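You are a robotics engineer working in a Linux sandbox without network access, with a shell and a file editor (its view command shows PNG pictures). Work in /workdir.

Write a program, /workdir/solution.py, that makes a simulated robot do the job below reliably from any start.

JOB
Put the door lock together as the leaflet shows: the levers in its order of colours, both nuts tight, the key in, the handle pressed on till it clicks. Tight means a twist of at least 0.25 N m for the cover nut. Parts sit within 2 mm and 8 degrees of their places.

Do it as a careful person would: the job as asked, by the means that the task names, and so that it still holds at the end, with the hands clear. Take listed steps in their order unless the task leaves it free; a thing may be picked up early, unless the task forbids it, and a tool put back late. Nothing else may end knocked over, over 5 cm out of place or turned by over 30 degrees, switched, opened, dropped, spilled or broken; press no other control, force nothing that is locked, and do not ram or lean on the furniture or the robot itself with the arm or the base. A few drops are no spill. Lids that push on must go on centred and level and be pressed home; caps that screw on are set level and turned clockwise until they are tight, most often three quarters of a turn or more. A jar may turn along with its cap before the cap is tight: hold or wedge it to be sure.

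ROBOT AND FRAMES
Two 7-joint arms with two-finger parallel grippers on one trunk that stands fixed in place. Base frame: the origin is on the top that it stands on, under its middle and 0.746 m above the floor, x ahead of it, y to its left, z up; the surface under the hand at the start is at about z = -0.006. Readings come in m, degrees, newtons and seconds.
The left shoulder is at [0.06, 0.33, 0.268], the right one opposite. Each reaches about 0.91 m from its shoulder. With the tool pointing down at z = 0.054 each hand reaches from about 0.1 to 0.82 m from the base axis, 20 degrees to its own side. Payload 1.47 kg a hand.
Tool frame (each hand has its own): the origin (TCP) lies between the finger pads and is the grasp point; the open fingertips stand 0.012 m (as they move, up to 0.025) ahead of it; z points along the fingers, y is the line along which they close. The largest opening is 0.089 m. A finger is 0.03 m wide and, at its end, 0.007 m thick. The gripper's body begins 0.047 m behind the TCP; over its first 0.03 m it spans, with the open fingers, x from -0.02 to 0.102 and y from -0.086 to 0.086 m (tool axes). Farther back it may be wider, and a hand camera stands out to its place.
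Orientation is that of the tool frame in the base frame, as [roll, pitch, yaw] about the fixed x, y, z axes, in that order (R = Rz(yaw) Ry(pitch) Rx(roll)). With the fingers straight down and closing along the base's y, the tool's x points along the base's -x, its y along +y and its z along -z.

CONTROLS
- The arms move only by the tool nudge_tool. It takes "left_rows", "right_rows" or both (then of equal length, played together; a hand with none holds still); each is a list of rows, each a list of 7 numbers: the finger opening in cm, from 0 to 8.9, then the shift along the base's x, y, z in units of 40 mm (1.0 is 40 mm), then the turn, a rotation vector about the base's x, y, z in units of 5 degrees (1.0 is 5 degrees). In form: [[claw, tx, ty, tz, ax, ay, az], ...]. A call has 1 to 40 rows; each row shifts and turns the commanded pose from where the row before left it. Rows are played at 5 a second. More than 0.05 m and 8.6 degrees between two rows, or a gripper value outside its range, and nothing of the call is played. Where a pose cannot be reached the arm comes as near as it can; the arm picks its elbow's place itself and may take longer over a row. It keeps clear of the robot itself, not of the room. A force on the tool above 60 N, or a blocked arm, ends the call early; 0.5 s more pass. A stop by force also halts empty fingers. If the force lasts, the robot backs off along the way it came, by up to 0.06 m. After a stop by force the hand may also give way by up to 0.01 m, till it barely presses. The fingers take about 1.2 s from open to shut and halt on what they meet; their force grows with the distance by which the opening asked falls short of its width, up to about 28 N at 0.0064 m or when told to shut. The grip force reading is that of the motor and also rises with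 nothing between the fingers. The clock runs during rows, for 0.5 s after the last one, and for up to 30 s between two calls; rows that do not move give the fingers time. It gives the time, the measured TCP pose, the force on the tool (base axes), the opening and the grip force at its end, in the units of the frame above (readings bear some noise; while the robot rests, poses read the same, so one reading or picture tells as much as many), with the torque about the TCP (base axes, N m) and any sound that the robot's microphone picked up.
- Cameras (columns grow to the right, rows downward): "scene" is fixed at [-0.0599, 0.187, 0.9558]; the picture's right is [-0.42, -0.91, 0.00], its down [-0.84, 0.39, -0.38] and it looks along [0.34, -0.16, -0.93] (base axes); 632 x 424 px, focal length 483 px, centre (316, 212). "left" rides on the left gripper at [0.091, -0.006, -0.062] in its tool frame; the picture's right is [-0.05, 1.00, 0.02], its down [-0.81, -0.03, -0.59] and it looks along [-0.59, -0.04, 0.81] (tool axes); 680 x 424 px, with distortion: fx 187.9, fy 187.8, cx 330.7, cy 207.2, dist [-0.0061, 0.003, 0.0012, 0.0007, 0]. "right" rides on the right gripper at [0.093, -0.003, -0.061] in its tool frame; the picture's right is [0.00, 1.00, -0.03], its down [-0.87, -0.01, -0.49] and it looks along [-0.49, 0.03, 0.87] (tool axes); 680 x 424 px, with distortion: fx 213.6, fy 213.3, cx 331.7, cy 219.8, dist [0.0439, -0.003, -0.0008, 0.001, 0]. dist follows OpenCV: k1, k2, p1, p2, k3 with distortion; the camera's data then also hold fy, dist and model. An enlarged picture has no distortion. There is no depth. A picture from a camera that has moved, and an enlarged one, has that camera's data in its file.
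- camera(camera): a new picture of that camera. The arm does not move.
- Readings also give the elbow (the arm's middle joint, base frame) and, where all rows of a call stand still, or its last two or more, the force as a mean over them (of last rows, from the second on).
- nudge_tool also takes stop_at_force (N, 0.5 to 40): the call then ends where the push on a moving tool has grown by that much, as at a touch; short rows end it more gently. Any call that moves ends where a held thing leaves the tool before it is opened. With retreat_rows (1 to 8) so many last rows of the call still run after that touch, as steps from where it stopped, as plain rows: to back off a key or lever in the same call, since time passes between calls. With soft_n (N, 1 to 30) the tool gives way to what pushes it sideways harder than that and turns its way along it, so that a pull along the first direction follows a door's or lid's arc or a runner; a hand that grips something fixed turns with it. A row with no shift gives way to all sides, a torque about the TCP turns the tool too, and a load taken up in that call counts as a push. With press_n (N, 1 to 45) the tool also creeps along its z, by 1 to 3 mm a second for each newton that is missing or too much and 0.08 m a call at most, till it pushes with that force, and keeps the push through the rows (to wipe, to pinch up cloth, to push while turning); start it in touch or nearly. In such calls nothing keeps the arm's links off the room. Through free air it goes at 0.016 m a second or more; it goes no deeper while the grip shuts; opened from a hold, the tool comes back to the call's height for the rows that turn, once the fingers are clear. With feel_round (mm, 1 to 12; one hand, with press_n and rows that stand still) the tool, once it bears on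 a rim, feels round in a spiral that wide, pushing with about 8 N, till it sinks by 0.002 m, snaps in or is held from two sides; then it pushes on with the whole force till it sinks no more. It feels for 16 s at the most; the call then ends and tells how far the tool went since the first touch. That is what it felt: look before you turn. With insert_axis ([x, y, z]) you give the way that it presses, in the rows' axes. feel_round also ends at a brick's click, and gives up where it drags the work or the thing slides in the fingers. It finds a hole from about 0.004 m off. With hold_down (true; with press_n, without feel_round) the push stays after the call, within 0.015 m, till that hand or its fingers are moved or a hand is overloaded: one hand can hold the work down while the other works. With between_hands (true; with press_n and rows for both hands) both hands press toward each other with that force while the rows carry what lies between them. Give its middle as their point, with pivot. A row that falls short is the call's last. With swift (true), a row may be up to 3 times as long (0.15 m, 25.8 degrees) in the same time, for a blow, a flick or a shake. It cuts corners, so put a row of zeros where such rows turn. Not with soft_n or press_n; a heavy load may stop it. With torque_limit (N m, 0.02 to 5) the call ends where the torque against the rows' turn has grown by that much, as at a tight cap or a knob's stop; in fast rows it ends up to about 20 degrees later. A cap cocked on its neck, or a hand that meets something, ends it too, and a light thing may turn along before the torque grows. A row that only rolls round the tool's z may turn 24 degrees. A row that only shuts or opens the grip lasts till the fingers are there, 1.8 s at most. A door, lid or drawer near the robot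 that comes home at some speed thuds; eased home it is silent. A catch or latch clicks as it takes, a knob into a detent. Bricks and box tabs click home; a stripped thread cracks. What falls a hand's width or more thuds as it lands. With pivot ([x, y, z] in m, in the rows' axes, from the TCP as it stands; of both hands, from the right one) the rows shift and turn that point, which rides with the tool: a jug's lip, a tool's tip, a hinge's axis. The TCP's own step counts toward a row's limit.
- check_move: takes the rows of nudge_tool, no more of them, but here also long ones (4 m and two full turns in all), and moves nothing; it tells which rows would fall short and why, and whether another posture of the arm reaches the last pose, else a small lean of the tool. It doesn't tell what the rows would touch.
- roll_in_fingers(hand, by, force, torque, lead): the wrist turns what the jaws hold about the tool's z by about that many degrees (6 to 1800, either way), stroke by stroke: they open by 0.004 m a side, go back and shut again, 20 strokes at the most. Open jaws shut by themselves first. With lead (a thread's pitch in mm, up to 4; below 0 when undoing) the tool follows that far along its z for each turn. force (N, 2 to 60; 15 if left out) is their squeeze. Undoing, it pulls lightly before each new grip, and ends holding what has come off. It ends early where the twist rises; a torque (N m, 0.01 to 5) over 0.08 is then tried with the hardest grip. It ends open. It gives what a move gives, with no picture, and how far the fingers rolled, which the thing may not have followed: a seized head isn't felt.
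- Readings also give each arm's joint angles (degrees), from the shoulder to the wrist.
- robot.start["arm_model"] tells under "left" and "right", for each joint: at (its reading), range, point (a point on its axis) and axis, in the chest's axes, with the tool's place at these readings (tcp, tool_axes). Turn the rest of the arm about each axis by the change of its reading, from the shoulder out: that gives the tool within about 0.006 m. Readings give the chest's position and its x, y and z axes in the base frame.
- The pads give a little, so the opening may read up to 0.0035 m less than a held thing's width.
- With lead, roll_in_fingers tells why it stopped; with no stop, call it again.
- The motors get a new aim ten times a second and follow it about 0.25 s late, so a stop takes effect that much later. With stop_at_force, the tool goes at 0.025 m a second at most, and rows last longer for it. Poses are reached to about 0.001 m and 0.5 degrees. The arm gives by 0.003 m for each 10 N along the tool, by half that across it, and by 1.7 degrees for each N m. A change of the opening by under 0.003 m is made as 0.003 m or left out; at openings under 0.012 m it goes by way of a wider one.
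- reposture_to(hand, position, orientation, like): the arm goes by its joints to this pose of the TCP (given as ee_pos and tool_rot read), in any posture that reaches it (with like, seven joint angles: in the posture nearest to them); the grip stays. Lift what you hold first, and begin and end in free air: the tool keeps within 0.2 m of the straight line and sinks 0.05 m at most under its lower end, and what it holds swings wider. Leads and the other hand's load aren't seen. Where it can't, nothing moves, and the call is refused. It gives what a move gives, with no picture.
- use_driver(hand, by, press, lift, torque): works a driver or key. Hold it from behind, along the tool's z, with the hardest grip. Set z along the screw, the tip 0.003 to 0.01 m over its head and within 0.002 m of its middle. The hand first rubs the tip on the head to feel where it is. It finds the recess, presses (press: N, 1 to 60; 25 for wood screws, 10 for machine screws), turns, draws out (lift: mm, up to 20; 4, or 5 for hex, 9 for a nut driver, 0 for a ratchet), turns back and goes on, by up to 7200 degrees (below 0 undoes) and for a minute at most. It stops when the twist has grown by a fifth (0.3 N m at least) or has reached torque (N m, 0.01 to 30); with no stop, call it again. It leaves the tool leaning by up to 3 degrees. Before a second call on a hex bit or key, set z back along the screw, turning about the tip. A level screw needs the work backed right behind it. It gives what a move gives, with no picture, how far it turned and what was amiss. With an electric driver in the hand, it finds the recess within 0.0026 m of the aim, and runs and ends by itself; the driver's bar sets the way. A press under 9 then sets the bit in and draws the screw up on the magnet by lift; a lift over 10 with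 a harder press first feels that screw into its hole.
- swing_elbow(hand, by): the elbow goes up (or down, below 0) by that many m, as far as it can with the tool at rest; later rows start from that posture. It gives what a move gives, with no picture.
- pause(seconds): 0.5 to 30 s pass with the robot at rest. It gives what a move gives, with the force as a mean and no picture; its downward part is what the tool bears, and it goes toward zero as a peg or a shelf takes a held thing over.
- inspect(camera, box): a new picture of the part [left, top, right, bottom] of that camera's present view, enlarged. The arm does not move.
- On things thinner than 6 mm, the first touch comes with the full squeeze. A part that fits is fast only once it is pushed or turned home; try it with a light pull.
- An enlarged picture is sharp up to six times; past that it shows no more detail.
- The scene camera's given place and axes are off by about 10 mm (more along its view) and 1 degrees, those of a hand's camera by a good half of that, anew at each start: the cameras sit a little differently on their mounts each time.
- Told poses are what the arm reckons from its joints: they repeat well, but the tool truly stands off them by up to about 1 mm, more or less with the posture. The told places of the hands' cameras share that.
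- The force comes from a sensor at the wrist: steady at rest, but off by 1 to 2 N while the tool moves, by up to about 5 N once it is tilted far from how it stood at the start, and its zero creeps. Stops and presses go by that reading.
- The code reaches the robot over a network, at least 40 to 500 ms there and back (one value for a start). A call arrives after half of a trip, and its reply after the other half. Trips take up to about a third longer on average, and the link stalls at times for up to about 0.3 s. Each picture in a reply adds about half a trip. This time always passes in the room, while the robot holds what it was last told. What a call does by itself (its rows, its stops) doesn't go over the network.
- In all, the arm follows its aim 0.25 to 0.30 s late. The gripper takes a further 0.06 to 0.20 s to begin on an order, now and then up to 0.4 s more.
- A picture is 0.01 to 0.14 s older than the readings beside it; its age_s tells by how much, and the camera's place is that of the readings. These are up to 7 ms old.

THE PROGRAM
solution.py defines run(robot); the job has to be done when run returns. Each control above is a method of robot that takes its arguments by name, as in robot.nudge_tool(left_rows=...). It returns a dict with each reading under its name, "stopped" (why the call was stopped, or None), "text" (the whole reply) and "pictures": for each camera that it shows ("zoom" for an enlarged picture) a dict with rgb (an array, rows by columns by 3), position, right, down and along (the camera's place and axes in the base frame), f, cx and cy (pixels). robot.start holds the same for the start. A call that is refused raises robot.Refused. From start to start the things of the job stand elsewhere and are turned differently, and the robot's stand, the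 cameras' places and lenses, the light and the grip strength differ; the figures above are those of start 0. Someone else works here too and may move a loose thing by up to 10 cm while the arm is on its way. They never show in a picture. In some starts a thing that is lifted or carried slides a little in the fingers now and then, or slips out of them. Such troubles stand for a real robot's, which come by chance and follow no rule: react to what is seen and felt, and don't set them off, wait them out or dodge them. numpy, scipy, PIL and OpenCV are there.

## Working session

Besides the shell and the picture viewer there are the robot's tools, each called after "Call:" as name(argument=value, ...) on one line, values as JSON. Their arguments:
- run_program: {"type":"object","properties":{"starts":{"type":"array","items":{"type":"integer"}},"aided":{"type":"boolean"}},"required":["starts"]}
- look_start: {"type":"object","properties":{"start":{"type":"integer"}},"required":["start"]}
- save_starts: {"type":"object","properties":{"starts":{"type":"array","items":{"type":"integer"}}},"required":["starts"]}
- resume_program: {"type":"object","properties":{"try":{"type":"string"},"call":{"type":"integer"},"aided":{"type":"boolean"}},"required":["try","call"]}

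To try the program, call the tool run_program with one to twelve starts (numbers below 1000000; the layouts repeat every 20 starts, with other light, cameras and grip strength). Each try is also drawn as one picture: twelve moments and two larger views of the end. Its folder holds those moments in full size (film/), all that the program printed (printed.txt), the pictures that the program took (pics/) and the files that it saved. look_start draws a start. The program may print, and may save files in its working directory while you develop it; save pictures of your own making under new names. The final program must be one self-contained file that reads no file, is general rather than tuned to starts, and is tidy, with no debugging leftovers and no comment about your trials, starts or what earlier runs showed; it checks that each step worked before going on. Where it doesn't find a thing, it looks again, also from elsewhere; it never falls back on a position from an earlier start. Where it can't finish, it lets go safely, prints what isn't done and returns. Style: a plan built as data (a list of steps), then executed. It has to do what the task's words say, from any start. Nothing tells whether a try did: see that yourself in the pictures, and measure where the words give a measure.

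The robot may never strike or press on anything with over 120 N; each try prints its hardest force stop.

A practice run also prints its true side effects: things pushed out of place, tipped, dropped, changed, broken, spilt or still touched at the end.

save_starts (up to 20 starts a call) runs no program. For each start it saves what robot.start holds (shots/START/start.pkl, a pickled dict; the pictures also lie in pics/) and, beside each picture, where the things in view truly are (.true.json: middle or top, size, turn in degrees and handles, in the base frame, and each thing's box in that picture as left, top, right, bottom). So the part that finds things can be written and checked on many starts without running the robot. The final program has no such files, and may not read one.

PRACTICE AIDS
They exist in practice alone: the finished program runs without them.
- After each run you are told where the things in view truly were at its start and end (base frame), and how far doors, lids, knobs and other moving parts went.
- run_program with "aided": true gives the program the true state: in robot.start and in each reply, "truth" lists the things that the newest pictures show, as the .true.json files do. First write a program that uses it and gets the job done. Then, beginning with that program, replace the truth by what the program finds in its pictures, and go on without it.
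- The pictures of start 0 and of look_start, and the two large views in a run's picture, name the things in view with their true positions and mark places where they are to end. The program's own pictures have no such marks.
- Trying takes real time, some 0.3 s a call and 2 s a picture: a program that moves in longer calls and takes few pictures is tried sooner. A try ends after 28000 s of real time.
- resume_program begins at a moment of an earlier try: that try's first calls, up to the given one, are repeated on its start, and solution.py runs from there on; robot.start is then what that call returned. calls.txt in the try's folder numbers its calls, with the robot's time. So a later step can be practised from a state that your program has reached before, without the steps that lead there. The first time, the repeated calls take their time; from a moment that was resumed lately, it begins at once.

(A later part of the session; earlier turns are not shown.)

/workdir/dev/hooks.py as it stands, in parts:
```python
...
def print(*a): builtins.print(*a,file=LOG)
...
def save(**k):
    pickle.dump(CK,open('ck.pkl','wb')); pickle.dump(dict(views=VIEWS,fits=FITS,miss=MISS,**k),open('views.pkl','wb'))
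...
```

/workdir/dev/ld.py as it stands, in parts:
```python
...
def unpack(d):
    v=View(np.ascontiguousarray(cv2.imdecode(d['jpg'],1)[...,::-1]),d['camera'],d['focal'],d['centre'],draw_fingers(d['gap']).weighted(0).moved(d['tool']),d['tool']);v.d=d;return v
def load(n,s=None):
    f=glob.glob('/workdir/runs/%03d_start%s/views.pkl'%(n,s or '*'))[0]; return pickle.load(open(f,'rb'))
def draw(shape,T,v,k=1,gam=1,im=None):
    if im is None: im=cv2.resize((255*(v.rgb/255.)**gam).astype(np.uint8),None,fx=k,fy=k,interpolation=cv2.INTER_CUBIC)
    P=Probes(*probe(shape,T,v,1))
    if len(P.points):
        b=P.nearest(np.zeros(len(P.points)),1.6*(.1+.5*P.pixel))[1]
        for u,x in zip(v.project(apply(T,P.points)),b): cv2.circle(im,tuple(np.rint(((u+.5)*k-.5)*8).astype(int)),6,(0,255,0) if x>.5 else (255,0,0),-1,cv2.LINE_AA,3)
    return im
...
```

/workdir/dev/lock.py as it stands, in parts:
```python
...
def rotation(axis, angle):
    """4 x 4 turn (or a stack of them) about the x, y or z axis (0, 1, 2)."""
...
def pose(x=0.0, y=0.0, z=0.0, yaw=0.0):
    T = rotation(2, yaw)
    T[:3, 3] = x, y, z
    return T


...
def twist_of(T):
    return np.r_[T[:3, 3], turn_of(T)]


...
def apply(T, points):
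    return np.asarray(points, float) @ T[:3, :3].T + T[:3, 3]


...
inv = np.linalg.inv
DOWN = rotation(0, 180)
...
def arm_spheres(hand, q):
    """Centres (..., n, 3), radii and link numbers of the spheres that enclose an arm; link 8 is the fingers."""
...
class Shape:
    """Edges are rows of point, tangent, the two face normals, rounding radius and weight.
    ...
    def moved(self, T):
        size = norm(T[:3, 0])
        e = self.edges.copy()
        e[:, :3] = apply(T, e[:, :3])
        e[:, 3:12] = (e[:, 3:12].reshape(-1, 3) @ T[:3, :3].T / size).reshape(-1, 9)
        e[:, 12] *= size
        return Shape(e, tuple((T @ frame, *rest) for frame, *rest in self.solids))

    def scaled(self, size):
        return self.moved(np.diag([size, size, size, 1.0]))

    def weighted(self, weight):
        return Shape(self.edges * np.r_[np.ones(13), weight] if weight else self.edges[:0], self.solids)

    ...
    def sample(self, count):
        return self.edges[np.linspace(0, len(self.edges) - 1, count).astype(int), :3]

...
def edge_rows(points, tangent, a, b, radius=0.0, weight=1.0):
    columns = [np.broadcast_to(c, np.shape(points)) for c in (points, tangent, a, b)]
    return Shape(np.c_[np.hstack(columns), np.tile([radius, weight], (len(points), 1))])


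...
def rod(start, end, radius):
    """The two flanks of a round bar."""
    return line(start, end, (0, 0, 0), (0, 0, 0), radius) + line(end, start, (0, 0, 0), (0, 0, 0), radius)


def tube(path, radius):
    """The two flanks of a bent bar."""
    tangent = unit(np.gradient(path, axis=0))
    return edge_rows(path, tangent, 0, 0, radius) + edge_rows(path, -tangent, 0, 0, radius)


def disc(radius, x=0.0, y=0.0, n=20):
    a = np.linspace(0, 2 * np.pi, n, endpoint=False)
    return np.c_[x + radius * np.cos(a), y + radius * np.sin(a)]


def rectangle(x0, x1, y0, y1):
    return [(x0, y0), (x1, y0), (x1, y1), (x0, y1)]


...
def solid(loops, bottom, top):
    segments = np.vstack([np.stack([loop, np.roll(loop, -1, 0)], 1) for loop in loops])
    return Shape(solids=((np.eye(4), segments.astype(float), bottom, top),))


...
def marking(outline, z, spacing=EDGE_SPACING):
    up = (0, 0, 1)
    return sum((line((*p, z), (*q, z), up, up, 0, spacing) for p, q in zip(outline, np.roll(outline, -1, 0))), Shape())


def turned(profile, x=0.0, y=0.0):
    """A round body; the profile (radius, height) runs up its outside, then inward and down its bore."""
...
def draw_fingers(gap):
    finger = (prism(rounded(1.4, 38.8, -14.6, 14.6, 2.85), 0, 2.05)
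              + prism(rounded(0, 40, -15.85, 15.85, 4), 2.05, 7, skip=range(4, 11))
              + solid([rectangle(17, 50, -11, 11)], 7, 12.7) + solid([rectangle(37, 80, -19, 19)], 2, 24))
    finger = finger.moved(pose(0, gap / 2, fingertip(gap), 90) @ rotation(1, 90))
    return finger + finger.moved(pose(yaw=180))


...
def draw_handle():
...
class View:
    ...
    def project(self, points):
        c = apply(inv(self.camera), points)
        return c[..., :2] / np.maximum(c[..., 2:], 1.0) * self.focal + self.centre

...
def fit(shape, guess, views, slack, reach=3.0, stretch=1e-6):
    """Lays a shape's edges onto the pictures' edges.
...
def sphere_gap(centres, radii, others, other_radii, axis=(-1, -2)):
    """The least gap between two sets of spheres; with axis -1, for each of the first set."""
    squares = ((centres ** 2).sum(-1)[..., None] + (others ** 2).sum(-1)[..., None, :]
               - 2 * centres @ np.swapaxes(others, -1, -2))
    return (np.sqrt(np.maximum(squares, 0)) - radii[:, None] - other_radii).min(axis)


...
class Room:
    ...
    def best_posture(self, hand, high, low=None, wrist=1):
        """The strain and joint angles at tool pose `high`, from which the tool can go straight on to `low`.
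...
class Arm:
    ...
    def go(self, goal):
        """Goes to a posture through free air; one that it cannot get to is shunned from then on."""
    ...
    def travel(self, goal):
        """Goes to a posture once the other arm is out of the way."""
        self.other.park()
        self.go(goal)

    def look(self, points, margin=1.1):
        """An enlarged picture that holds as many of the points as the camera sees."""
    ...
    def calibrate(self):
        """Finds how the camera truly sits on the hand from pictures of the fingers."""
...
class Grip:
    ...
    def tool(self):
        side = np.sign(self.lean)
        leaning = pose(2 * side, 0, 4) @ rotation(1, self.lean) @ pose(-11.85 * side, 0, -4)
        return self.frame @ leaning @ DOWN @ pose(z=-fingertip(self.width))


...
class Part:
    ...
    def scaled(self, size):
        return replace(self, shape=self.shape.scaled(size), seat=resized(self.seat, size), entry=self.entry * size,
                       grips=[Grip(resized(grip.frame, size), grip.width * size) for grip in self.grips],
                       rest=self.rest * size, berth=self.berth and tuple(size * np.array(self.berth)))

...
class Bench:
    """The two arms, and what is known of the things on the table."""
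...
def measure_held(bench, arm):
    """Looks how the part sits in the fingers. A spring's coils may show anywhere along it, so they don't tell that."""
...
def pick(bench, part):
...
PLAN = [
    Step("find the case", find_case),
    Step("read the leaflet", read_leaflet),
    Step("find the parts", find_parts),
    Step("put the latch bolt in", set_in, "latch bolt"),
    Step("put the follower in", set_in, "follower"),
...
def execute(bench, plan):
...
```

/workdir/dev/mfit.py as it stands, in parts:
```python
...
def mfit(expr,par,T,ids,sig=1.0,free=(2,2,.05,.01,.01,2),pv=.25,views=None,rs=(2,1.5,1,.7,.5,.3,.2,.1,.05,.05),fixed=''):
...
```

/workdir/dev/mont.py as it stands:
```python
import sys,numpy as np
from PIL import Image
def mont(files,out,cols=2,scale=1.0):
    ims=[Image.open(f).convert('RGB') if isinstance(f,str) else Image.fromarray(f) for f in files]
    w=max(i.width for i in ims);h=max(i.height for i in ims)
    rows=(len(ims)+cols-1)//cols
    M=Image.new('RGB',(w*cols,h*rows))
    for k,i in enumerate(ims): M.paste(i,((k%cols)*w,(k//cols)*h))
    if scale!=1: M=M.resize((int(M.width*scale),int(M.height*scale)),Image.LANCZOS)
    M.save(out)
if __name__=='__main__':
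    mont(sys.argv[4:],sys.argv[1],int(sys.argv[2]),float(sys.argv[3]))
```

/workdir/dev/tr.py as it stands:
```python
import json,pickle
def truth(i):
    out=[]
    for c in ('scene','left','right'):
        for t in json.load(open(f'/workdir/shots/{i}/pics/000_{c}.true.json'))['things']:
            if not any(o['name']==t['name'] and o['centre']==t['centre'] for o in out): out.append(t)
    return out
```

View /workdir/dev/a.png

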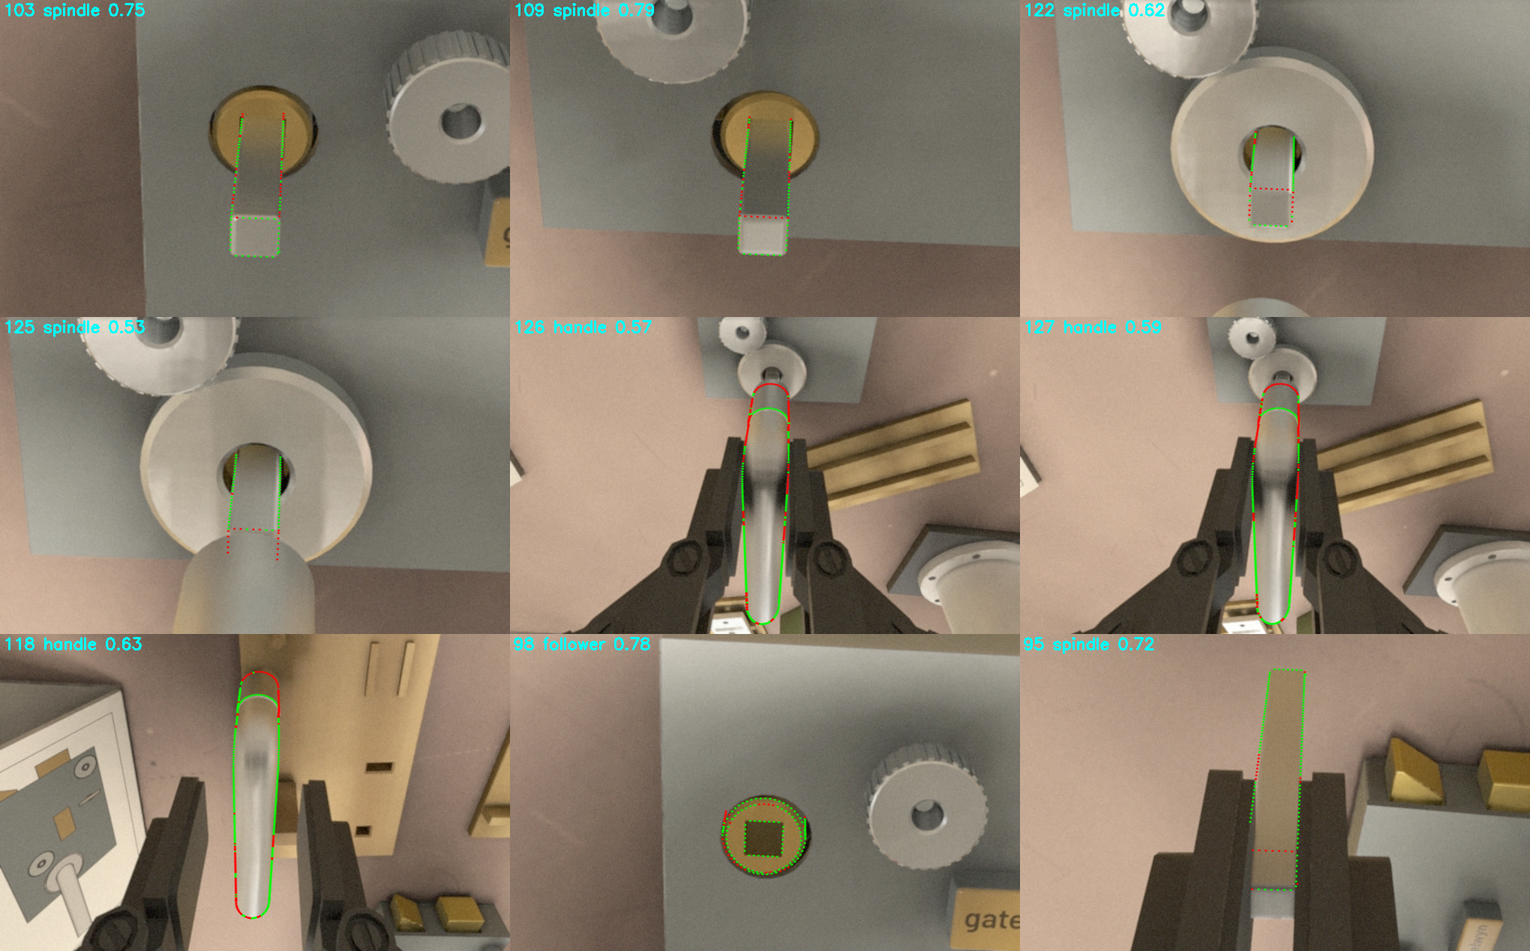

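```bash
cd /workdir/dev; export OMP_NUM_THREADS=1; python -c "
from ld import *
D=load(34);ims=[]
for i in (116,118,119,120,123,126):
    F=D['fits'][i];v=unpack(D['views'][F['views'][-1]])
    S=Shape(F['shape'].edges.astype(float),F['shape'].solids)
    c=(v.project(apply(F['fit'].pose,(0,0,15)))*4).astype(int)
    for s in (Shape(),S):
        im=draw(s,F['fit'].pose,v,4,.8);im=np.pad(im,((300,300),(300,300),(0,0)))
        ims.append(im[c[1]+300-200:c[1]+300+200,c[0]+300-130:c[0]+300+130])
mont(ims,'a.png',6,1)"
```

```text
(no output)
```

View /workdir/dev/a.png

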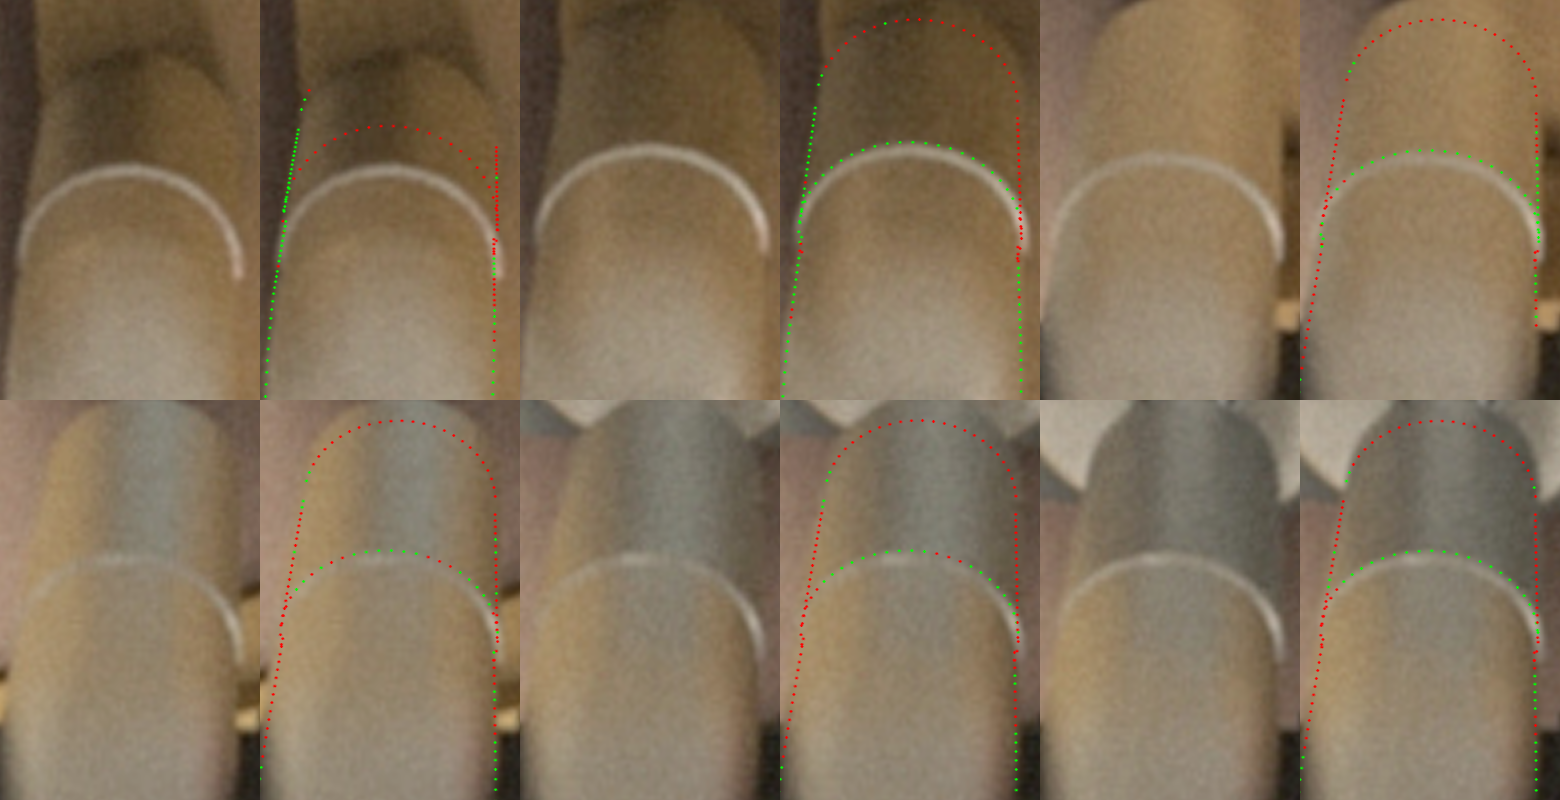

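```bash
cd /workdir/dev; cat mfit.py; python - <<'EOF'
from ld import *
for r,s in ((33,45),(33,48),(34,45)):
    D=load(r,s)
    print(r,s,[(i,v['tag'][:12],v['hand'][0],v['camera'][:3,3].round().tolist(),int(v['focal'])) for i,v in enumerate(D['views']) if (r==33 and v['tag']=='' and i>28) or (r==34 and 119<i<125)])
EOF
ls ../runs
```

```text
from meas import *
import re
MOUNT=np.load('m11.npy')@twist(X)
def tip(gap): return 12+np.sqrt(55**2-(35.465-(88.8-gap)/2)**2)-42.04
def view(i,screens=True):
    p=L[i];v=View(p['rgb'],p['T'],p['f'],np.array([p['cx']-.5,p['cy']-.5]),Shape(),p['T']@inv(MOUNT))
    g=p['gap']*1000
    if screens: v.screens=(solid([rectangle(-18,18,g/2-1,g/2+18)],-60,tip(g)+1)+solid([rectangle(-18,18,-g/2-18,-g/2+1)],-60,tip(g)+1)).moved(p['T']@inv(MOUNT))
    return v
def draw(shape,T,v,k=1,gam=1):
    im=cv2.resize((255*(v.rgb/255.)**gam).astype(np.uint8),None,fx=k,fy=k,interpolation=cv2.INTER_CUBIC)
    P=Probes(*probe(shape,T,v,1))
    if len(P.points):
        b=P.nearest(np.zeros(len(P.points)),1.6*(.1+.5*P.pixel))[1]
        for u,x in zip(v.project(apply(T,P.points)),b): cv2.circle(im,tuple(np.rint(((u+.5)*k-.5)*8).astype(int)),6,(0,255,0) if x>.5 else (255,0,0),-1,cv2.LINE_AA,3)
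    return im
def mfit(expr,par,T,ids,sig=1.0,free=(2,2,.05,.01,.01,2),pv=.25,views=None,rs=(2,1.5,1,.7,.5,.3,.2,.1,.05,.05),fixed=''):
    par=dict((k,float(v)) for k,v in re.findall(r'(\w+)=([-\d.]+)',par)); names=[n for n in par if n not in fixed.split()]; p0=np.array([par[n] for n in names])
    V=views or [view(i) for i in ids]; mk=lambda p:eval('('+expr+')',globals()|par|dict(zip(names,p)))
    p=p0.copy(); 
    if views is None: T=fit(mk(p),T,V,free,3).pose
    D=np.zeros((len(V),3)); n=len(p); C0=[v.camera.copy() for v in V]; tot=np.zeros(6)
    for r in rs:
        S=mk(p); dS=[mk(p+1e-5*e) for e in np.eye(n)]; H=np.zeros((n+6+3*len(V),)*2); g=np.zeros(len(H)); sc=[]
        for k,v in enumerate(V):
            v.camera=pose(*(-T[:3,:3]@D[k]))@C0[k]
            P=Probes(*probe(S,T,v,max(r*1.5,1),10**6))
            if not len(P.points): continue
            eye=apply(inv(T),v.camera[:3,3]); a=Shape(S.edges).outline(eye)[0]
            from scipy.spatial import cKDTree
            ix=cKDTree(a).query(P.points)[1]
            J=np.zeros((len(ix),len(H)))
            for j,s in enumerate(dS):
                b=Shape(s.edges).outline(eye)[0]
                if len(b)==len(a): J[:,j]=((b-a)[ix]*P.normals).sum(1)/1e-5
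            J[:,n:n+6]=np.c_[P.normals,np.radians(np.cross(P.points,P.normals))]; J[:,n+6+3*k:n+9+3*k]=P.normals
            sp=.1+.5*P.pixel+r/2; o,b=P.nearest(np.zeros(len(ix)),sp); w=b*P.weights/sp**2/3
            H+=J.T@(J*w[:,None]); g+=J.T@(w*o); sc.append(P.nearest(np.zeros(len(ix)),1.6*(.1+.5*P.pixel))[1]@P.weights/P.weights.sum())
        s=np.r_[np.full(n,sig),free,np.full(D.size,pv)]
        x=np.linalg.solve(H+np.diag(s**-2),g-np.r_[p-p0,tot,D.ravel()]/s**2)
        p+=x[:n];T=T@twist(x[n:n+6]);tot+=x[n:n+6];D+=x[n+6:].reshape(-1,3)
    print(' '.join('%s=%.2f'%z for z in zip(names,p)));print(' scores',np.round(sc,2),'view shift rms',D.std(0),'pose',T[:3,3],turn_of(T))
    return mk(p),T,V
def crop(im,S,T,v,k,w=480,h=400):
    uv=v.project(apply(T,S.edges[:,:3]))*k;c=(uv.min(0)+uv.max(0))/2
    x=int(np.clip(c[0]-w/2,0,im.shape[1]-w));y=int(np.clip(c[1]-h/2,0,im.shape[0]-h));return im[y:y+h,x:x+w]
33 45 [(29, '', 'l', [468.0, -188.0, 292.0], 573)]
33 48 [(29, '', 'r', [213.0, -362.0, 265.0], 603), (30, '', 'r', [214.0, -362.0, 225.0], 531), (31, '', 'r', [213.0, -362.0, 186.0], 455), (32, '', 'r', [214.0, -362.0, 146.0], 383), (33, '', 'r', [329.0, -552.0, 401.0], 669), (34, '', 'r', [329.0, -552.0, 400.0], 668), (35, '', 'r', [329.0, -552.0, 400.0], 669), (36, '', 'r', [329.0, -552.0, 400.0], 668), (37, '', 'r', [320.0, -285.0, 380.0], 418), (38, '', 'r', [320.0, -285.0, 380.0], 418), (39, '', 'r', [320.0, -285.0, 380.0], 1247), (40, '', 'r', [320.0, -285.0, 380.0], 1248), (41, '', 'r', [320.0, -285.0, 380.0], 1247), (42, '', 'r', [320.0, -285.0, 380.0], 1260), (43, '', 'r', [378.0, -593.0, 297.0], 576), (44, '', 'r', [379.0, -593.0, 297.0], 577), (45, '', 'r', [379.0, -593.0, 297.0], 574), (46, '', 'r', [379.0, -593.0, 297.0], 580)]
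34 45 [(120, 'set_in handl', 'l', [518.0, -303.0, 215.0], 486), (121, 'set_in handl', 'l', [518.0, -303.0, 215.0], 594), (122, 'set_in handl', 'l', [518.0, -302.0, 169.0], 420), (123, 'set_in handl', 'l', [518.0, -302.0, 168.0], 487), (124, 'set_in handl', 'l', [516.0, -294.0, 215.0], 381)]
002_start0
003_start0
004_start11
005_start11
006_start20
006_start25
007_start21
007_start22
007_start23
007_start24
007_start26
007_start27
007_start28
007_start29
007_start30
008_start30
009_start24
009_start30
009_start31
009_start32
009_start33
009_start34
009_start35
009_start36
009_start37
009_start38
009_start39
010_start20
011_start25
012_start31
013_start31
014_start31
015_start31
016_start31
017_start31
018_start31
019_start31
020_start31
021_start31
022_start31
023_start31
024_start31
025_start31
026_start31
027_start31
028_start40
028_start41
028_start42
028_start43
029_start42
030_start35
031_start44
031_start45
031_start46
031_start47
031_start55
031_start60
032_start47
033_start45
033_start48
034_start45
```

```bash
cd /workdir; cat > solution.py <<'EOF'
import sys; sys.path.insert(0,'/workdir/dev')
import hooks
import lock as K
from lock import *
def run(robot):
    b=Bench(robot);X=[]
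    try:
        K.execute(b,PLAN[:3]);P=b.parts['handle']
        arm=K.pick(b,P);s=1 if arm.hand=='left' else -1
        c,q=min((b.room.best_posture(arm.hand,pose(330,s*60,260,yaw)@inv(arm.held)) for yaw in (0,180)),key=lambda o:o[0])
        arm.travel(q);K.measure_held(b,arm);H=arm.tool@arm.held
        pts=P.shape.sample(200);neck=pts[(pts[:,0]>-12)&(pts[:,2]<35)]
        v=arm.look(apply(H,neck),1.3);X.append(v.n)
        o=arm.other;o.calibrate()
        for az,el in ((0,10),(-40,10),(-40,-35),(0,-45),(40,-35),(40,10)):
            cams=[pose(*apply(H,(0,0,15)))@pose(yaw=-s*90+az)@rotation(1,90-el)@pose(z=170)@DOWN@pose(yaw=r) for r in range(0,360,30)]
            opts=sorted((b.room.best_posture(o.hand,c@inv(o.mount)) for c in cams),key=lambda o:o[0])
            for c,q in opts[:6]:
                if c==np.inf: break
                if sphere_gap(*arm_spheres(o.hand,q)[:2],apply(H,pts),np.full(200,9.))<25: continue
                try: o.go(q)
                except Setback: continue
                X+=[o.look(apply(H,neck),1.4).n,o.look(apply(H,pts),1.3).n];break
    finally: hooks.save(X=X,H=H,size=b.size)
EOF
```

```text
(no output)
```

Call:
run_program(starts=[45,43], aided=true)

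```text
start 45: the program crashed; ended at 31 s after 31 calls; force stops 0; side effects: none; picture: runs/035_start45/film.png
truly, at the start (base frame, m): lock case middle [0.315, 0.05, 0.011], turned -90.0 degrees; red lock lever middle [0.219, 0.184, 0.007], turned 129.0 degrees; yellow lock lever middle [0.319, 0.246, 0.007], turned 125.0 degrees; green lock lever middle [0.263, 0.216, 0.007], turned -60.0 degrees; blue lock lever middle [0.166, 0.152, 0.007], turned -55.0 degrees; latch bolt middle [0.428, 0.031, 0.001], turned -97.0 degrees; dead bolt middle [0.484, 0.092, 0.002], turned -88.0 degrees; brass follower middle [0.215, 0.376, 0.004], turned -118.0 degrees; nylon spacer middle [0.415, 0.316, -0.005], turned -122.0 degrees; handle rose middle [0.467, 0.305, -0.004], turned -94.0 degrees; lock cover middle [0.305, -0.178, 0.015], turned 99.0 degrees; square spindle middle [0.428, -0.126, 0.023], turned -156.0 degrees; door key middle [0.438, -0.177, 0.032], turned -78.0 degrees; coil spring middle [0.466, -0.227, 0.018], turned 113.0 degrees; cover nut middle [0.388, 0.399, 0.001], turned 136.0 degrees; cover nut middle [0.449, 0.253, 0.001], turned 110.0 degrees
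truly, at the end (base frame, m): lock case middle [0.315, 0.05, 0.011], turned -90.0 degrees; red lock lever middle [0.219, 0.184, 0.007], turned 129.0 degrees; yellow lock lever middle [0.319, 0.246, 0.007], turned 125.0 degrees; green lock lever middle [0.263, 0.216, 0.007], turned -60.0 degrees; blue lock lever middle [0.166, 0.152, 0.007], turned -55.0 degrees; latch bolt middle [0.428, 0.031, 0.001], turned -97.0 degrees; dead bolt middle [0.484, 0.092, 0.002], turned -88.0 degrees; brass follower middle [0.215, 0.376, 0.004], turned -118.0 degrees; nylon spacer middle [0.415, 0.316, -0.005], turned -122.0 degrees; handle rose middle [0.467, 0.305, -0.004], turned -94.0 degrees; lock cover middle [0.305, -0.178, 0.015], turned 99.0 degrees; square spindle middle [0.428, -0.126, 0.023], turned -156.0 degrees; door key middle [0.438, -0.177, 0.032], turned -78.0 degrees; coil spring middle [0.466, -0.227, 0.018], turned 113.0 degrees; cover nut middle [0.388, 0.399, 0.001], turned 136.0 degrees; cover nut middle [0.449, 0.253, 0.001], turned 110.0 degrees
Traceback (most recent call last):
  File "solution.py", line 8, in run
    K.execute(b,PLAN[:3]);P=b.parts['handle']
    ~~~~~~~~~^^^^^^^^^^^^
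  File "/workdir/dev/lock.py", line 1961, in execute
    persist(bench, step)
    ~~~~~~~^^^^^^^^^^^^^
  File "/workdir/dev/hooks.py", line 80, in persist
    return _persist(bench,step)
  File "/workdir/dev/lock.py", line 1941, in persist
    return step.action(bench, bench.parts[step.part]) if step.part else step.action(bench)
                                                                        ~~~~~~~~~~~^^^^^^^
  File "/workdir/dev/lock.py", line 1383, in find_case
    found = match(shape.scaled(rough.size), found.pose, [view], (4, 4, 4, 0.5, 0.5, 2), (8, 8, 8, 0, 0, 0),
  File "/workdir/dev/hooks.py", line 46, in match
    name=L.get('name') or L['part'].name; M=K.pose(*shape.middle)
                          ~^^^^^^^^
KeyError: "local variable ''part'' is not defined"

During handling of the above exception, another exception occurred:

Traceback (most recent call last):
  File "solution.py", line 24, in run
    finally: hooks.save(X=X,H=H,size=b.size)
                              ^
UnboundLocalError: cannot access local variable 'H' where it is not associated with a value

start 43: the program crashed; ended at 26 s after 27 calls; force stops 0; side effects: none; picture: runs/035_start43/film.png
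truly, at the start (base frame, m): lock case middle [0.287, 0.021, 0.019], turned -106.0 degrees; red lock lever middle [0.245, 0.171, 0.016], turned -85.0 degrees; yellow lock lever middle [0.362, 0.173, 0.016], turned -77.0 degrees; green lock lever middle [0.311, 0.171, 0.016], turned 84.0 degrees; blue lock lever middle [0.425, 0.175, 0.016], turned 79.0 degrees; latch bolt middle [0.384, 0.026, 0.009], turned -94.0 degrees; dead bolt middle [0.464, 0.042, 0.009], turned -80.0 degrees; brass follower middle [0.216, 0.301, 0.012], turned -81.0 degrees; nylon spacer middle [0.327, 0.271, 0.002], turned -84.0 degrees; handle rose middle [0.324, 0.34, 0.003], turned -129.0 degrees; lock cover middle [0.16, -0.185, 0.021], turned -160.0 degrees; square spindle middle [0.366, -0.187, 0.031], turned -26.0 degrees; door key middle [0.354, -0.239, 0.04], turned -103.0 degrees; coil spring middle [0.326, -0.291, 0.026], turned 73.0 degrees; cover nut middle [0.48, 0.323, 0.009], turned 88.0 degrees; cover nut middle [0.499, 0.191, 0.009], turned 98.0 degrees
truly, at the end (base frame, m): lock case middle [0.287, 0.021, 0.019], turned -106.0 degrees; red lock lever middle [0.245, 0.171, 0.016], turned -85.0 degrees; yellow lock lever middle [0.362, 0.173, 0.016], turned -77.0 degrees; green lock lever middle [0.311, 0.171, 0.016], turned 84.0 degrees; blue lock lever middle [0.425, 0.175, 0.016], turned 79.0 degrees; latch bolt middle [0.384, 0.026, 0.009], turned -94.0 degrees; dead bolt middle [0.464, 0.042, 0.009], turned -80.0 degrees; brass follower middle [0.216, 0.301, 0.012], turned -81.0 degrees; nylon spacer middle [0.327, 0.271, 0.002], turned -84.0 degrees; handle rose middle [0.324, 0.34, 0.003], turned -129.0 degrees; lock cover middle [0.16, -0.185, 0.021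], turned -160.0 degrees; square spindle middle [0.366, -0.187, 0.031], turned -26.0 degrees; door key middle [0.354, -0.239, 0.04], turned -103.0 degrees; coil spring middle [0.326, -0.291, 0.026], turned 73.0 degrees; cover nut middle [0.48, 0.323, 0.009], turned 88.0 degrees; cover nut middle [0.499, 0.191, 0.009], turned 98.0 degrees
Traceback (most recent call last):
  File "solution.py", line 8, in run
    K.execute(b,PLAN[:3]);P=b.parts['handle']
    ~~~~~~~~~^^^^^^^^^^^^
  File "/workdir/dev/lock.py", line 1961, in execute
    persist(bench, step)
    ~~~~~~~^^^^^^^^^^^^^
  File "/workdir/dev/hooks.py", line 80, in persist
    return _persist(bench,step)
  File "/workdir/dev/lock.py", line 1941, in persist
    return step.action(bench, bench.parts[step.part]) if step.part else step.action(bench)
                                                                        ~~~~~~~~~~~^^^^^^^
  File "/workdir/dev/lock.py", line 1383, in find_case
    found = match(shape.scaled(rough.size), found.pose, [view], (4, 4, 4, 0.5, 0.5, 2), (8, 8, 8, 0, 0, 0),
  File "/workdir/dev/hooks.py", line 46, in match
    name=L.get('name') or L['part'].name; M=K.pose(*shape.middle)
                          ~^^^^^^^^
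KeyError: "local variable ''part'' is not defined"

During handling of the above exception, another exception occurred:

Traceback (most recent call last):
  File "solution.py", line 24, in run
    finally: hooks.save(X=X,H=H,size=b.size)
                              ^
UnboundLocalError: cannot access local variable 'H' where it is not associated with a value
```

```bash
cd /workdir/dev; export OMP_NUM_THREADS=1; python -c "
from ld import *
ims=[]
for s in (45,43):
  D=load(35,s);print(D['X'],D['size']);S=draw_handle().scaled(D['size'])
  for i in (D['X'][:1]+D['X'][1::2]+D['X'][2:5:2])[:9 if s==45 else 3]: ims.append(draw(S,D['H'],unpack(D['views'][i]),1,.7))
mont(ims,'a.png',3,.75)"
```

```text
Traceback (most recent call last):
  File "<string>", line 5, in <module>
    D=load(35,s);print(D['X'],D['size']);S=draw_handle().scaled(D['size'])
  File "/workdir/dev/ld.py", line 8, in load
    f=glob.glob('/workdir/runs/%03d_start%s/views.pkl'%(n,s or '*'))[0]; return pickle.load(open(f,'rb'))
      ~~~~~~~~~~~~~~~~~~~~~~~~~~~~~~~~~~~~~~~~~~~~~~~~~~~~~~~~~~~~~~^^^
IndexError: list index out of range
```

View /workdir/dev/a.png

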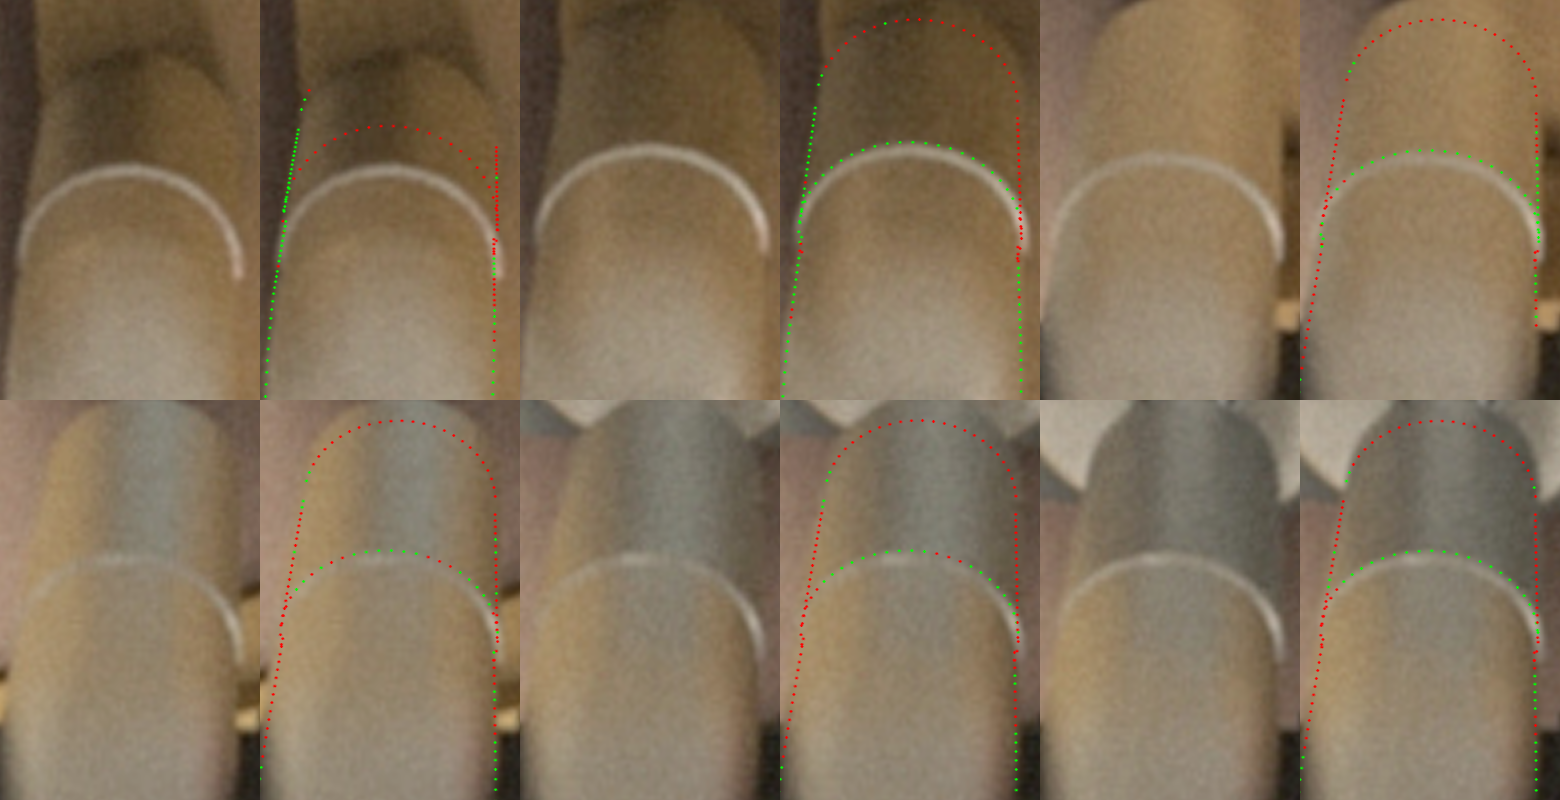

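```bash
cd /workdir; sed -i "s/name=L.get('name') or L\['part'\].name;/name=L.get('name') or getattr(L.get('part'),'name','gauge');/" dev/hooks.py
```

```text
(no output)
```

Call:
run_program(starts=[45,43], aided=true)

```text
start 45: the program ran to its end; ended at 148 s after 120 calls; force stops 0; side effects: lock handle is still touched; picture: runs/036_start45/film.png
truly, at the start (base frame, m): lock case middle [0.315, 0.05, 0.011], turned -90.0 degrees; red lock lever middle [0.219, 0.184, 0.007], turned 129.0 degrees; yellow lock lever middle [0.319, 0.246, 0.007], turned 125.0 degrees; green lock lever middle [0.263, 0.216, 0.007], turned -60.0 degrees; blue lock lever middle [0.166, 0.152, 0.007], turned -55.0 degrees; latch bolt middle [0.428, 0.031, 0.001], turned -97.0 degrees; dead bolt middle [0.484, 0.092, 0.002], turned -88.0 degrees; brass follower middle [0.215, 0.376, 0.004], turned -118.0 degrees; nylon spacer middle [0.415, 0.316, -0.005], turned -122.0 degrees; handle rose middle [0.467, 0.305, -0.004], turned -94.0 degrees; lock cover middle [0.305, -0.178, 0.015], turned 99.0 degrees; square spindle middle [0.428, -0.126, 0.023], turned -156.0 degrees; door key middle [0.438, -0.177, 0.032], turned -78.0 degrees; coil spring middle [0.466, -0.227, 0.018], turned 113.0 degrees; cover nut middle [0.388, 0.399, 0.001], turned 136.0 degrees; cover nut middle [0.449, 0.253, 0.001], turned 110.0 degrees
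truly, at the end (base frame, m): lock case middle [0.315, 0.05, 0.011], turned -90.0 degrees; red lock lever middle [0.219, 0.184, 0.007], turned 129.0 degrees; yellow lock lever middle [0.319, 0.246, 0.007], turned 125.0 degrees; green lock lever middle [0.263, 0.216, 0.007], turned -60.0 degrees; blue lock lever middle [0.166, 0.152, 0.007], turned -55.0 degrees; latch bolt middle [0.428, 0.031, 0.001], turned -97.0 degrees; dead bolt middle [0.484, 0.092, 0.002], turned -88.0 degrees; brass follower middle [0.215, 0.376, 0.004], turned -118.0 degrees; nylon spacer middle [0.415, 0.316, -0.005], turned -122.0 degrees; handle rose middle [0.467, 0.305, -0.004], turned -94.0 degrees; lock cover middle [0.305, -0.178, 0.015], turned 99.0 degrees; square spindle middle [0.428, -0.126, 0.023], turned -156.0 degrees; door key middle [0.438, -0.177, 0.032], turned -78.0 degrees; coil spring middle [0.466, -0.227, 0.018], turned 113.0 degrees; cover nut middle [0.388, 0.399, 0.001], turned 136.0 degrees; cover nut middle [0.449, 0.253, 0.001], turned 110.0 degrees

start 43: the program ran to its end; ended at 116 s after 84 calls; force stops 0; side effects: lock handle is still touched; picture: runs/036_start43/film.png
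truly, at the start (base frame, m): lock case middle [0.287, 0.021, 0.019], turned -106.0 degrees; red lock lever middle [0.245, 0.171, 0.016], turned -85.0 degrees; yellow lock lever middle [0.362, 0.173, 0.016], turned -77.0 degrees; green lock lever middle [0.311, 0.171, 0.016], turned 84.0 degrees; blue lock lever middle [0.425, 0.175, 0.016], turned 79.0 degrees; latch bolt middle [0.384, 0.026, 0.009], turned -94.0 degrees; dead bolt middle [0.464, 0.042, 0.009], turned -80.0 degrees; brass follower middle [0.216, 0.301, 0.012], turned -81.0 degrees; nylon spacer middle [0.327, 0.271, 0.002], turned -84.0 degrees; handle rose middle [0.324, 0.34, 0.003], turned -129.0 degrees; lock cover middle [0.16, -0.185, 0.021], turned -160.0 degrees; square spindle middle [0.366, -0.187, 0.031], turned -26.0 degrees; door key middle [0.354, -0.239, 0.04], turned -103.0 degrees; coil spring middle [0.326, -0.291, 0.026], turned 73.0 degrees; cover nut middle [0.48, 0.323, 0.009], turned 88.0 degrees; cover nut middle [0.499, 0.191, 0.009], turned 98.0 degrees
truly, at the end (base frame, m): lock case middle [0.287, 0.021, 0.019], turned -106.0 degrees; red lock lever middle [0.245, 0.171, 0.016], turned -85.0 degrees; yellow lock lever middle [0.362, 0.173, 0.016], turned -77.0 degrees; green lock lever middle [0.311, 0.171, 0.016], turned 84.0 degrees; blue lock lever middle [0.425, 0.175, 0.016], turned 79.0 degrees; latch bolt middle [0.384, 0.026, 0.009], turned -94.0 degrees; dead bolt middle [0.464, 0.042, 0.009], turned -80.0 degrees; brass follower middle [0.216, 0.301, 0.012], turned -81.0 degrees; nylon spacer middle [0.327, 0.271, 0.002], turned -84.0 degrees; handle rose middle [0.324, 0.34, 0.003], turned -129.0 degrees; lock cover middle [0.16, -0.185, 0.021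], turned -160.0 degrees; square spindle middle [0.366, -0.187, 0.031], turned -26.0 degrees; door key middle [0.354, -0.239, 0.04], turned -103.0 degrees; coil spring middle [0.326, -0.291, 0.027], turned 73.0 degrees; cover nut middle [0.48, 0.323, 0.009], turned 88.0 degrees; cover nut middle [0.499, 0.191, 0.009], turned 98.0 degrees
```

```bash
cd /workdir/dev; export OMP_NUM_THREADS=1; python -c "
from ld import *
ims=[]
for s in (45,43):
  D=load(36,s);print(D['X'],D['size']);S=draw_handle().scaled(D['size'])
  for i in (D['X'][:1]+D['X'][1::2]+D['X'][2:5:2])[:9 if s==45 else 3]: ims.append(draw(S,D['H'],unpack(D['views'][i]),1,.7))
mont(ims,'a.png',3,.75)"
```

```text
[36, 37, 38, 39, 40, 41, 42, 43, 44, 45, 46, 47, 48] 0.984510644185989
[34, 35, 36, 37, 38, 39, 40, 41, 42, 43, 44, 45, 46] 1.004325754368217
```

View /workdir/dev/a.png

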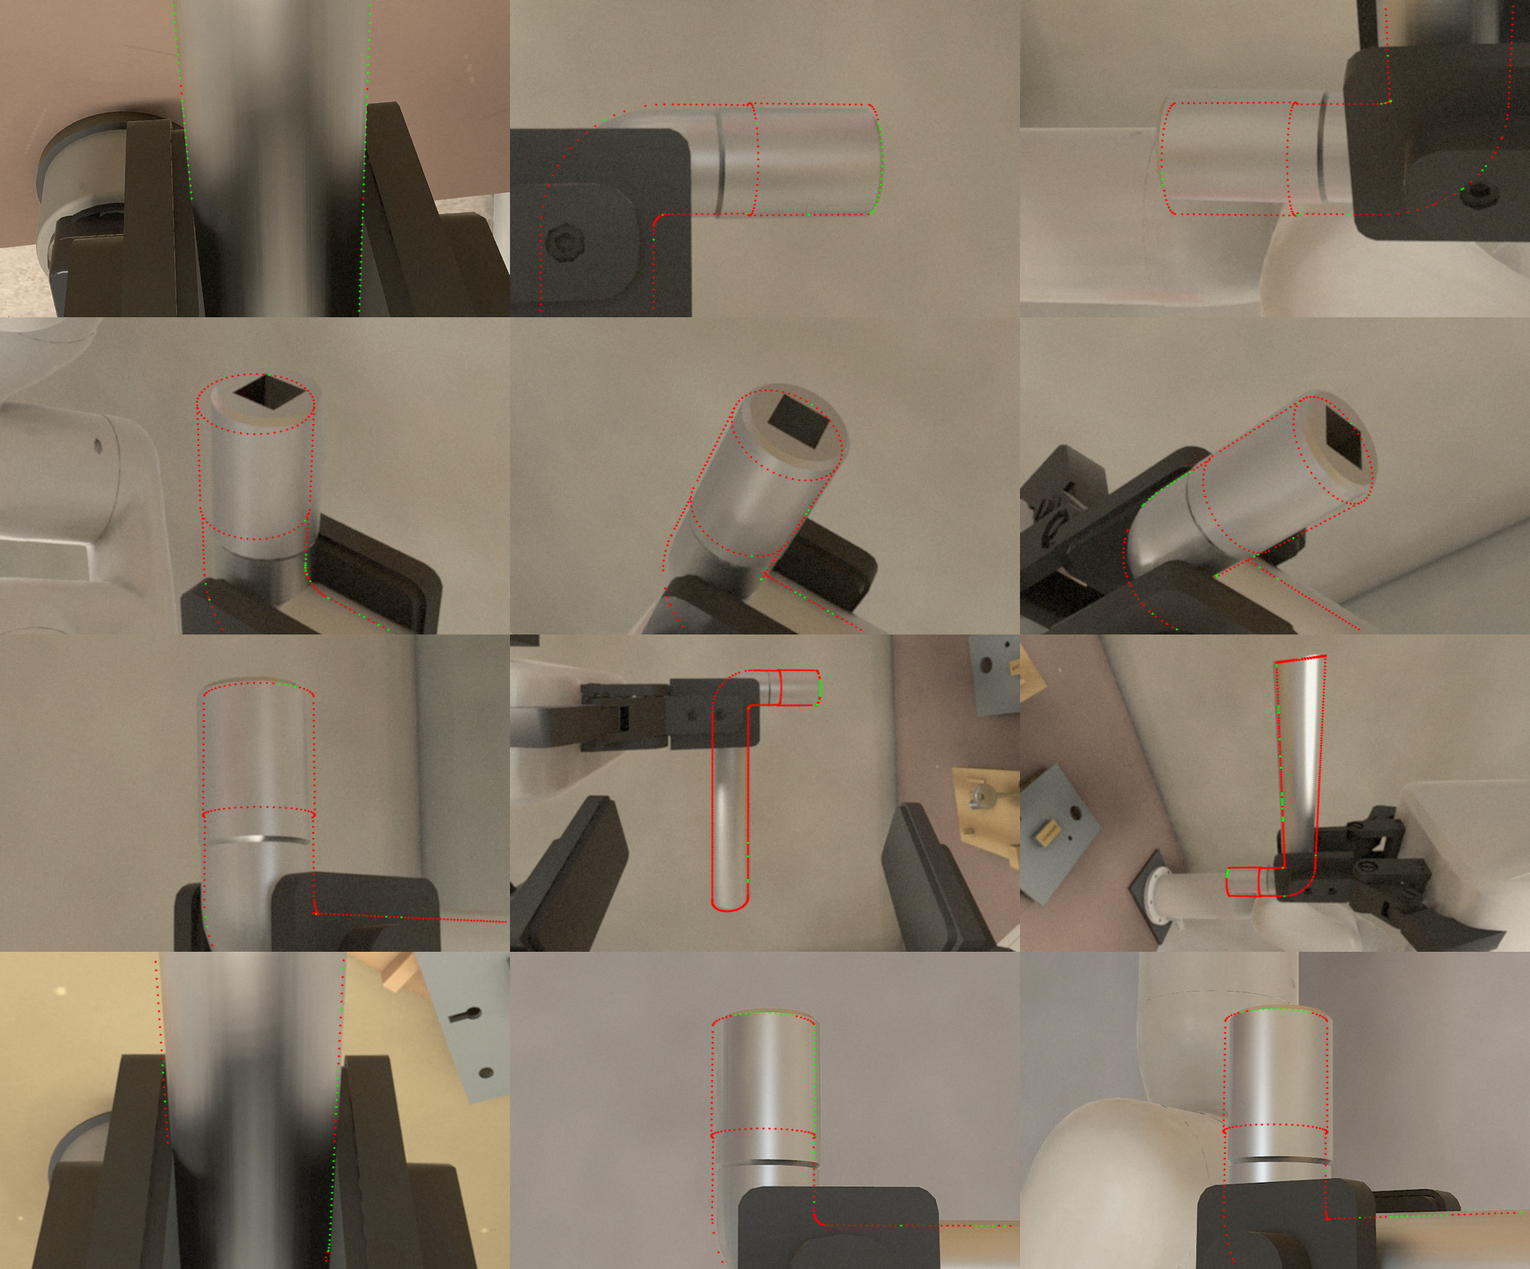

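```bash
cd /workdir/dev; export OMP_NUM_THREADS=1; cat > t13.py <<'EOF'
import mfit as M
from ld import *
def hd(radius,height,curve,length,R,c0,c1,h0,h1,e):
    angles = np.linspace(0, np.pi / 2, 19)
    outward = np.c_[np.cos(angles), 0 * angles, np.sin(angles)]
    path = curve * outward + (-curve, 0, height - curve)
    bend = tube(path, radius)
    for a in np.radians(np.arange(-60, 61, 6)):
        normals, ring = np.cos(a) * outward + (0, np.sin(a), 0), np.sin(a) * outward - (0, np.cos(a), 0)
        bend += edge_rows(path[1:], ring[1:], normals[:-1], normals[1:], radius)
    bar = (rod((0, 0, curve), (0, 0, length-e), radius) + solid([disc(8.7)], curve, length)
           + turned([(radius, length - e), (radius-e, length)]))
    neck = (turned([(R-c0, 0),(R,c1), (R, h0),(radius,h1)]) + rod((0, 0, h1), (0, 0, height - curve), radius)
            + solid([disc(8.7)], 0, height - curve / 2))
    return neck + bend + bar.moved(pose(z=height) @ rotation(1, -90))
M.hd=hd;ims=[]
for s in (45,43):
    D=load(36,s);V=[unpack(D['views'][i]) for i in D['X'][1:]];k=D['size']
    S=hd(8.9,44.5,11,107.3,9.5,.7,.7,24.6,25.4,.6).scaled(k);H=D['H']
    for a,b in zip(V[::2],V[1::2]):
        f=fit(S,H,[a,b],(2,2,2,.5,.5,.5),3);f=fit(S,f.pose,[a,b],(2,2,2,.5,.5,.5),1);print('%.2f'%f.score,twist_of(inv(H)@f.pose))
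        for v in (a,b): v.camera=H@inv(f.pose)@v.camera;v.screens=draw_fingers(17.6).weighted(0).moved(D['views'][D['X'][0]]['tool'])
    S,T,V=M.mfit('hd(radius,height,curve,length,R,c0,c1,h0,h1,e).scaled(%f)+marking(rectangle(-q,q,-q,q),0).moved(DOWN)'%k,'radius=8.9 height=44.5 curve=11 length=107.3 R=9.5 c0=.7 c1=.7 h0=24.6 h1=25.4 e=.6 q=4.2',H,None,views=V,free=(1,1,1,.5,.5,.5),pv=.5,rs=(1,.7,.5,.3,.3,.2,.1,.1,.05,.05))
    ims+=[draw(S,T,v,1,.7) for v in (V[0],V[6],V[1])]
mont(ims,'a.png',3,.75)
EOF
python t13.py
```

```text
0.43 [-0.45  2.16 -0.6  -0.19 -0.45  0.01]
0.42 [-0.27  3.03 -1.    0.19 -0.35  0.  ]
0.46 [-0.53  2.05  0.03  0.11 -0.13 -0.28]
0.56 [-0.76  0.94 -1.43  0.36  0.11 -0.78]
0.55 [ 0.54 -0.12 -1.97 -0.16 -0.19 -0.7 ]
0.46 [ 0.59  0.52 -0.99 -0.26 -0.69 -0.17]
radius=8.89 height=44.84 curve=9.62 length=106.99 R=9.21 c0=1.05 c1=0.88 h0=26.05 h1=25.99 e=0.08 q=3.98
 scores [0.74 0.56 0.7  0.56 0.6  0.59 0.76 0.74 0.77 0.7  0.65 0.63] view shift rms [0.2  0.47 0.26] pose [329.97 -60.65 259.54] [ -0.07   2.14 179.89]
0.48 [-0.77  0.63 -0.6  -0.34 -0.13  0.34]
0.51 [-0.7   0.55 -0.6  -0.24  0.24  0.19]
0.51 [-0.46  0.82  0.02  0.12 -0.1   0.24]
0.59 [-1.08  2.11  1.25  0.78  0.18 -0.3 ]
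0.55 [-0.59 -0.71 -0.25 -0.6  -0.1  -0.68]
0.41 [-0.37 -0.62 -0.51 -0.5  -0.48 -0.08]
radius=8.94 height=44.75 curve=9.00 length=107.24 R=9.28 c0=0.96 c1=1.02 h0=26.29 h1=26.26 e=0.05 q=4.25
 scores [0.77 0.76 0.85 0.82 0.72 0.74 0.77 0.66 0.78 0.71 0.65 0.66] view shift rms [0.12 0.25 0.21] pose [329.94 -59.7  259.36] [ -0.98  -0.05 179.69]
```

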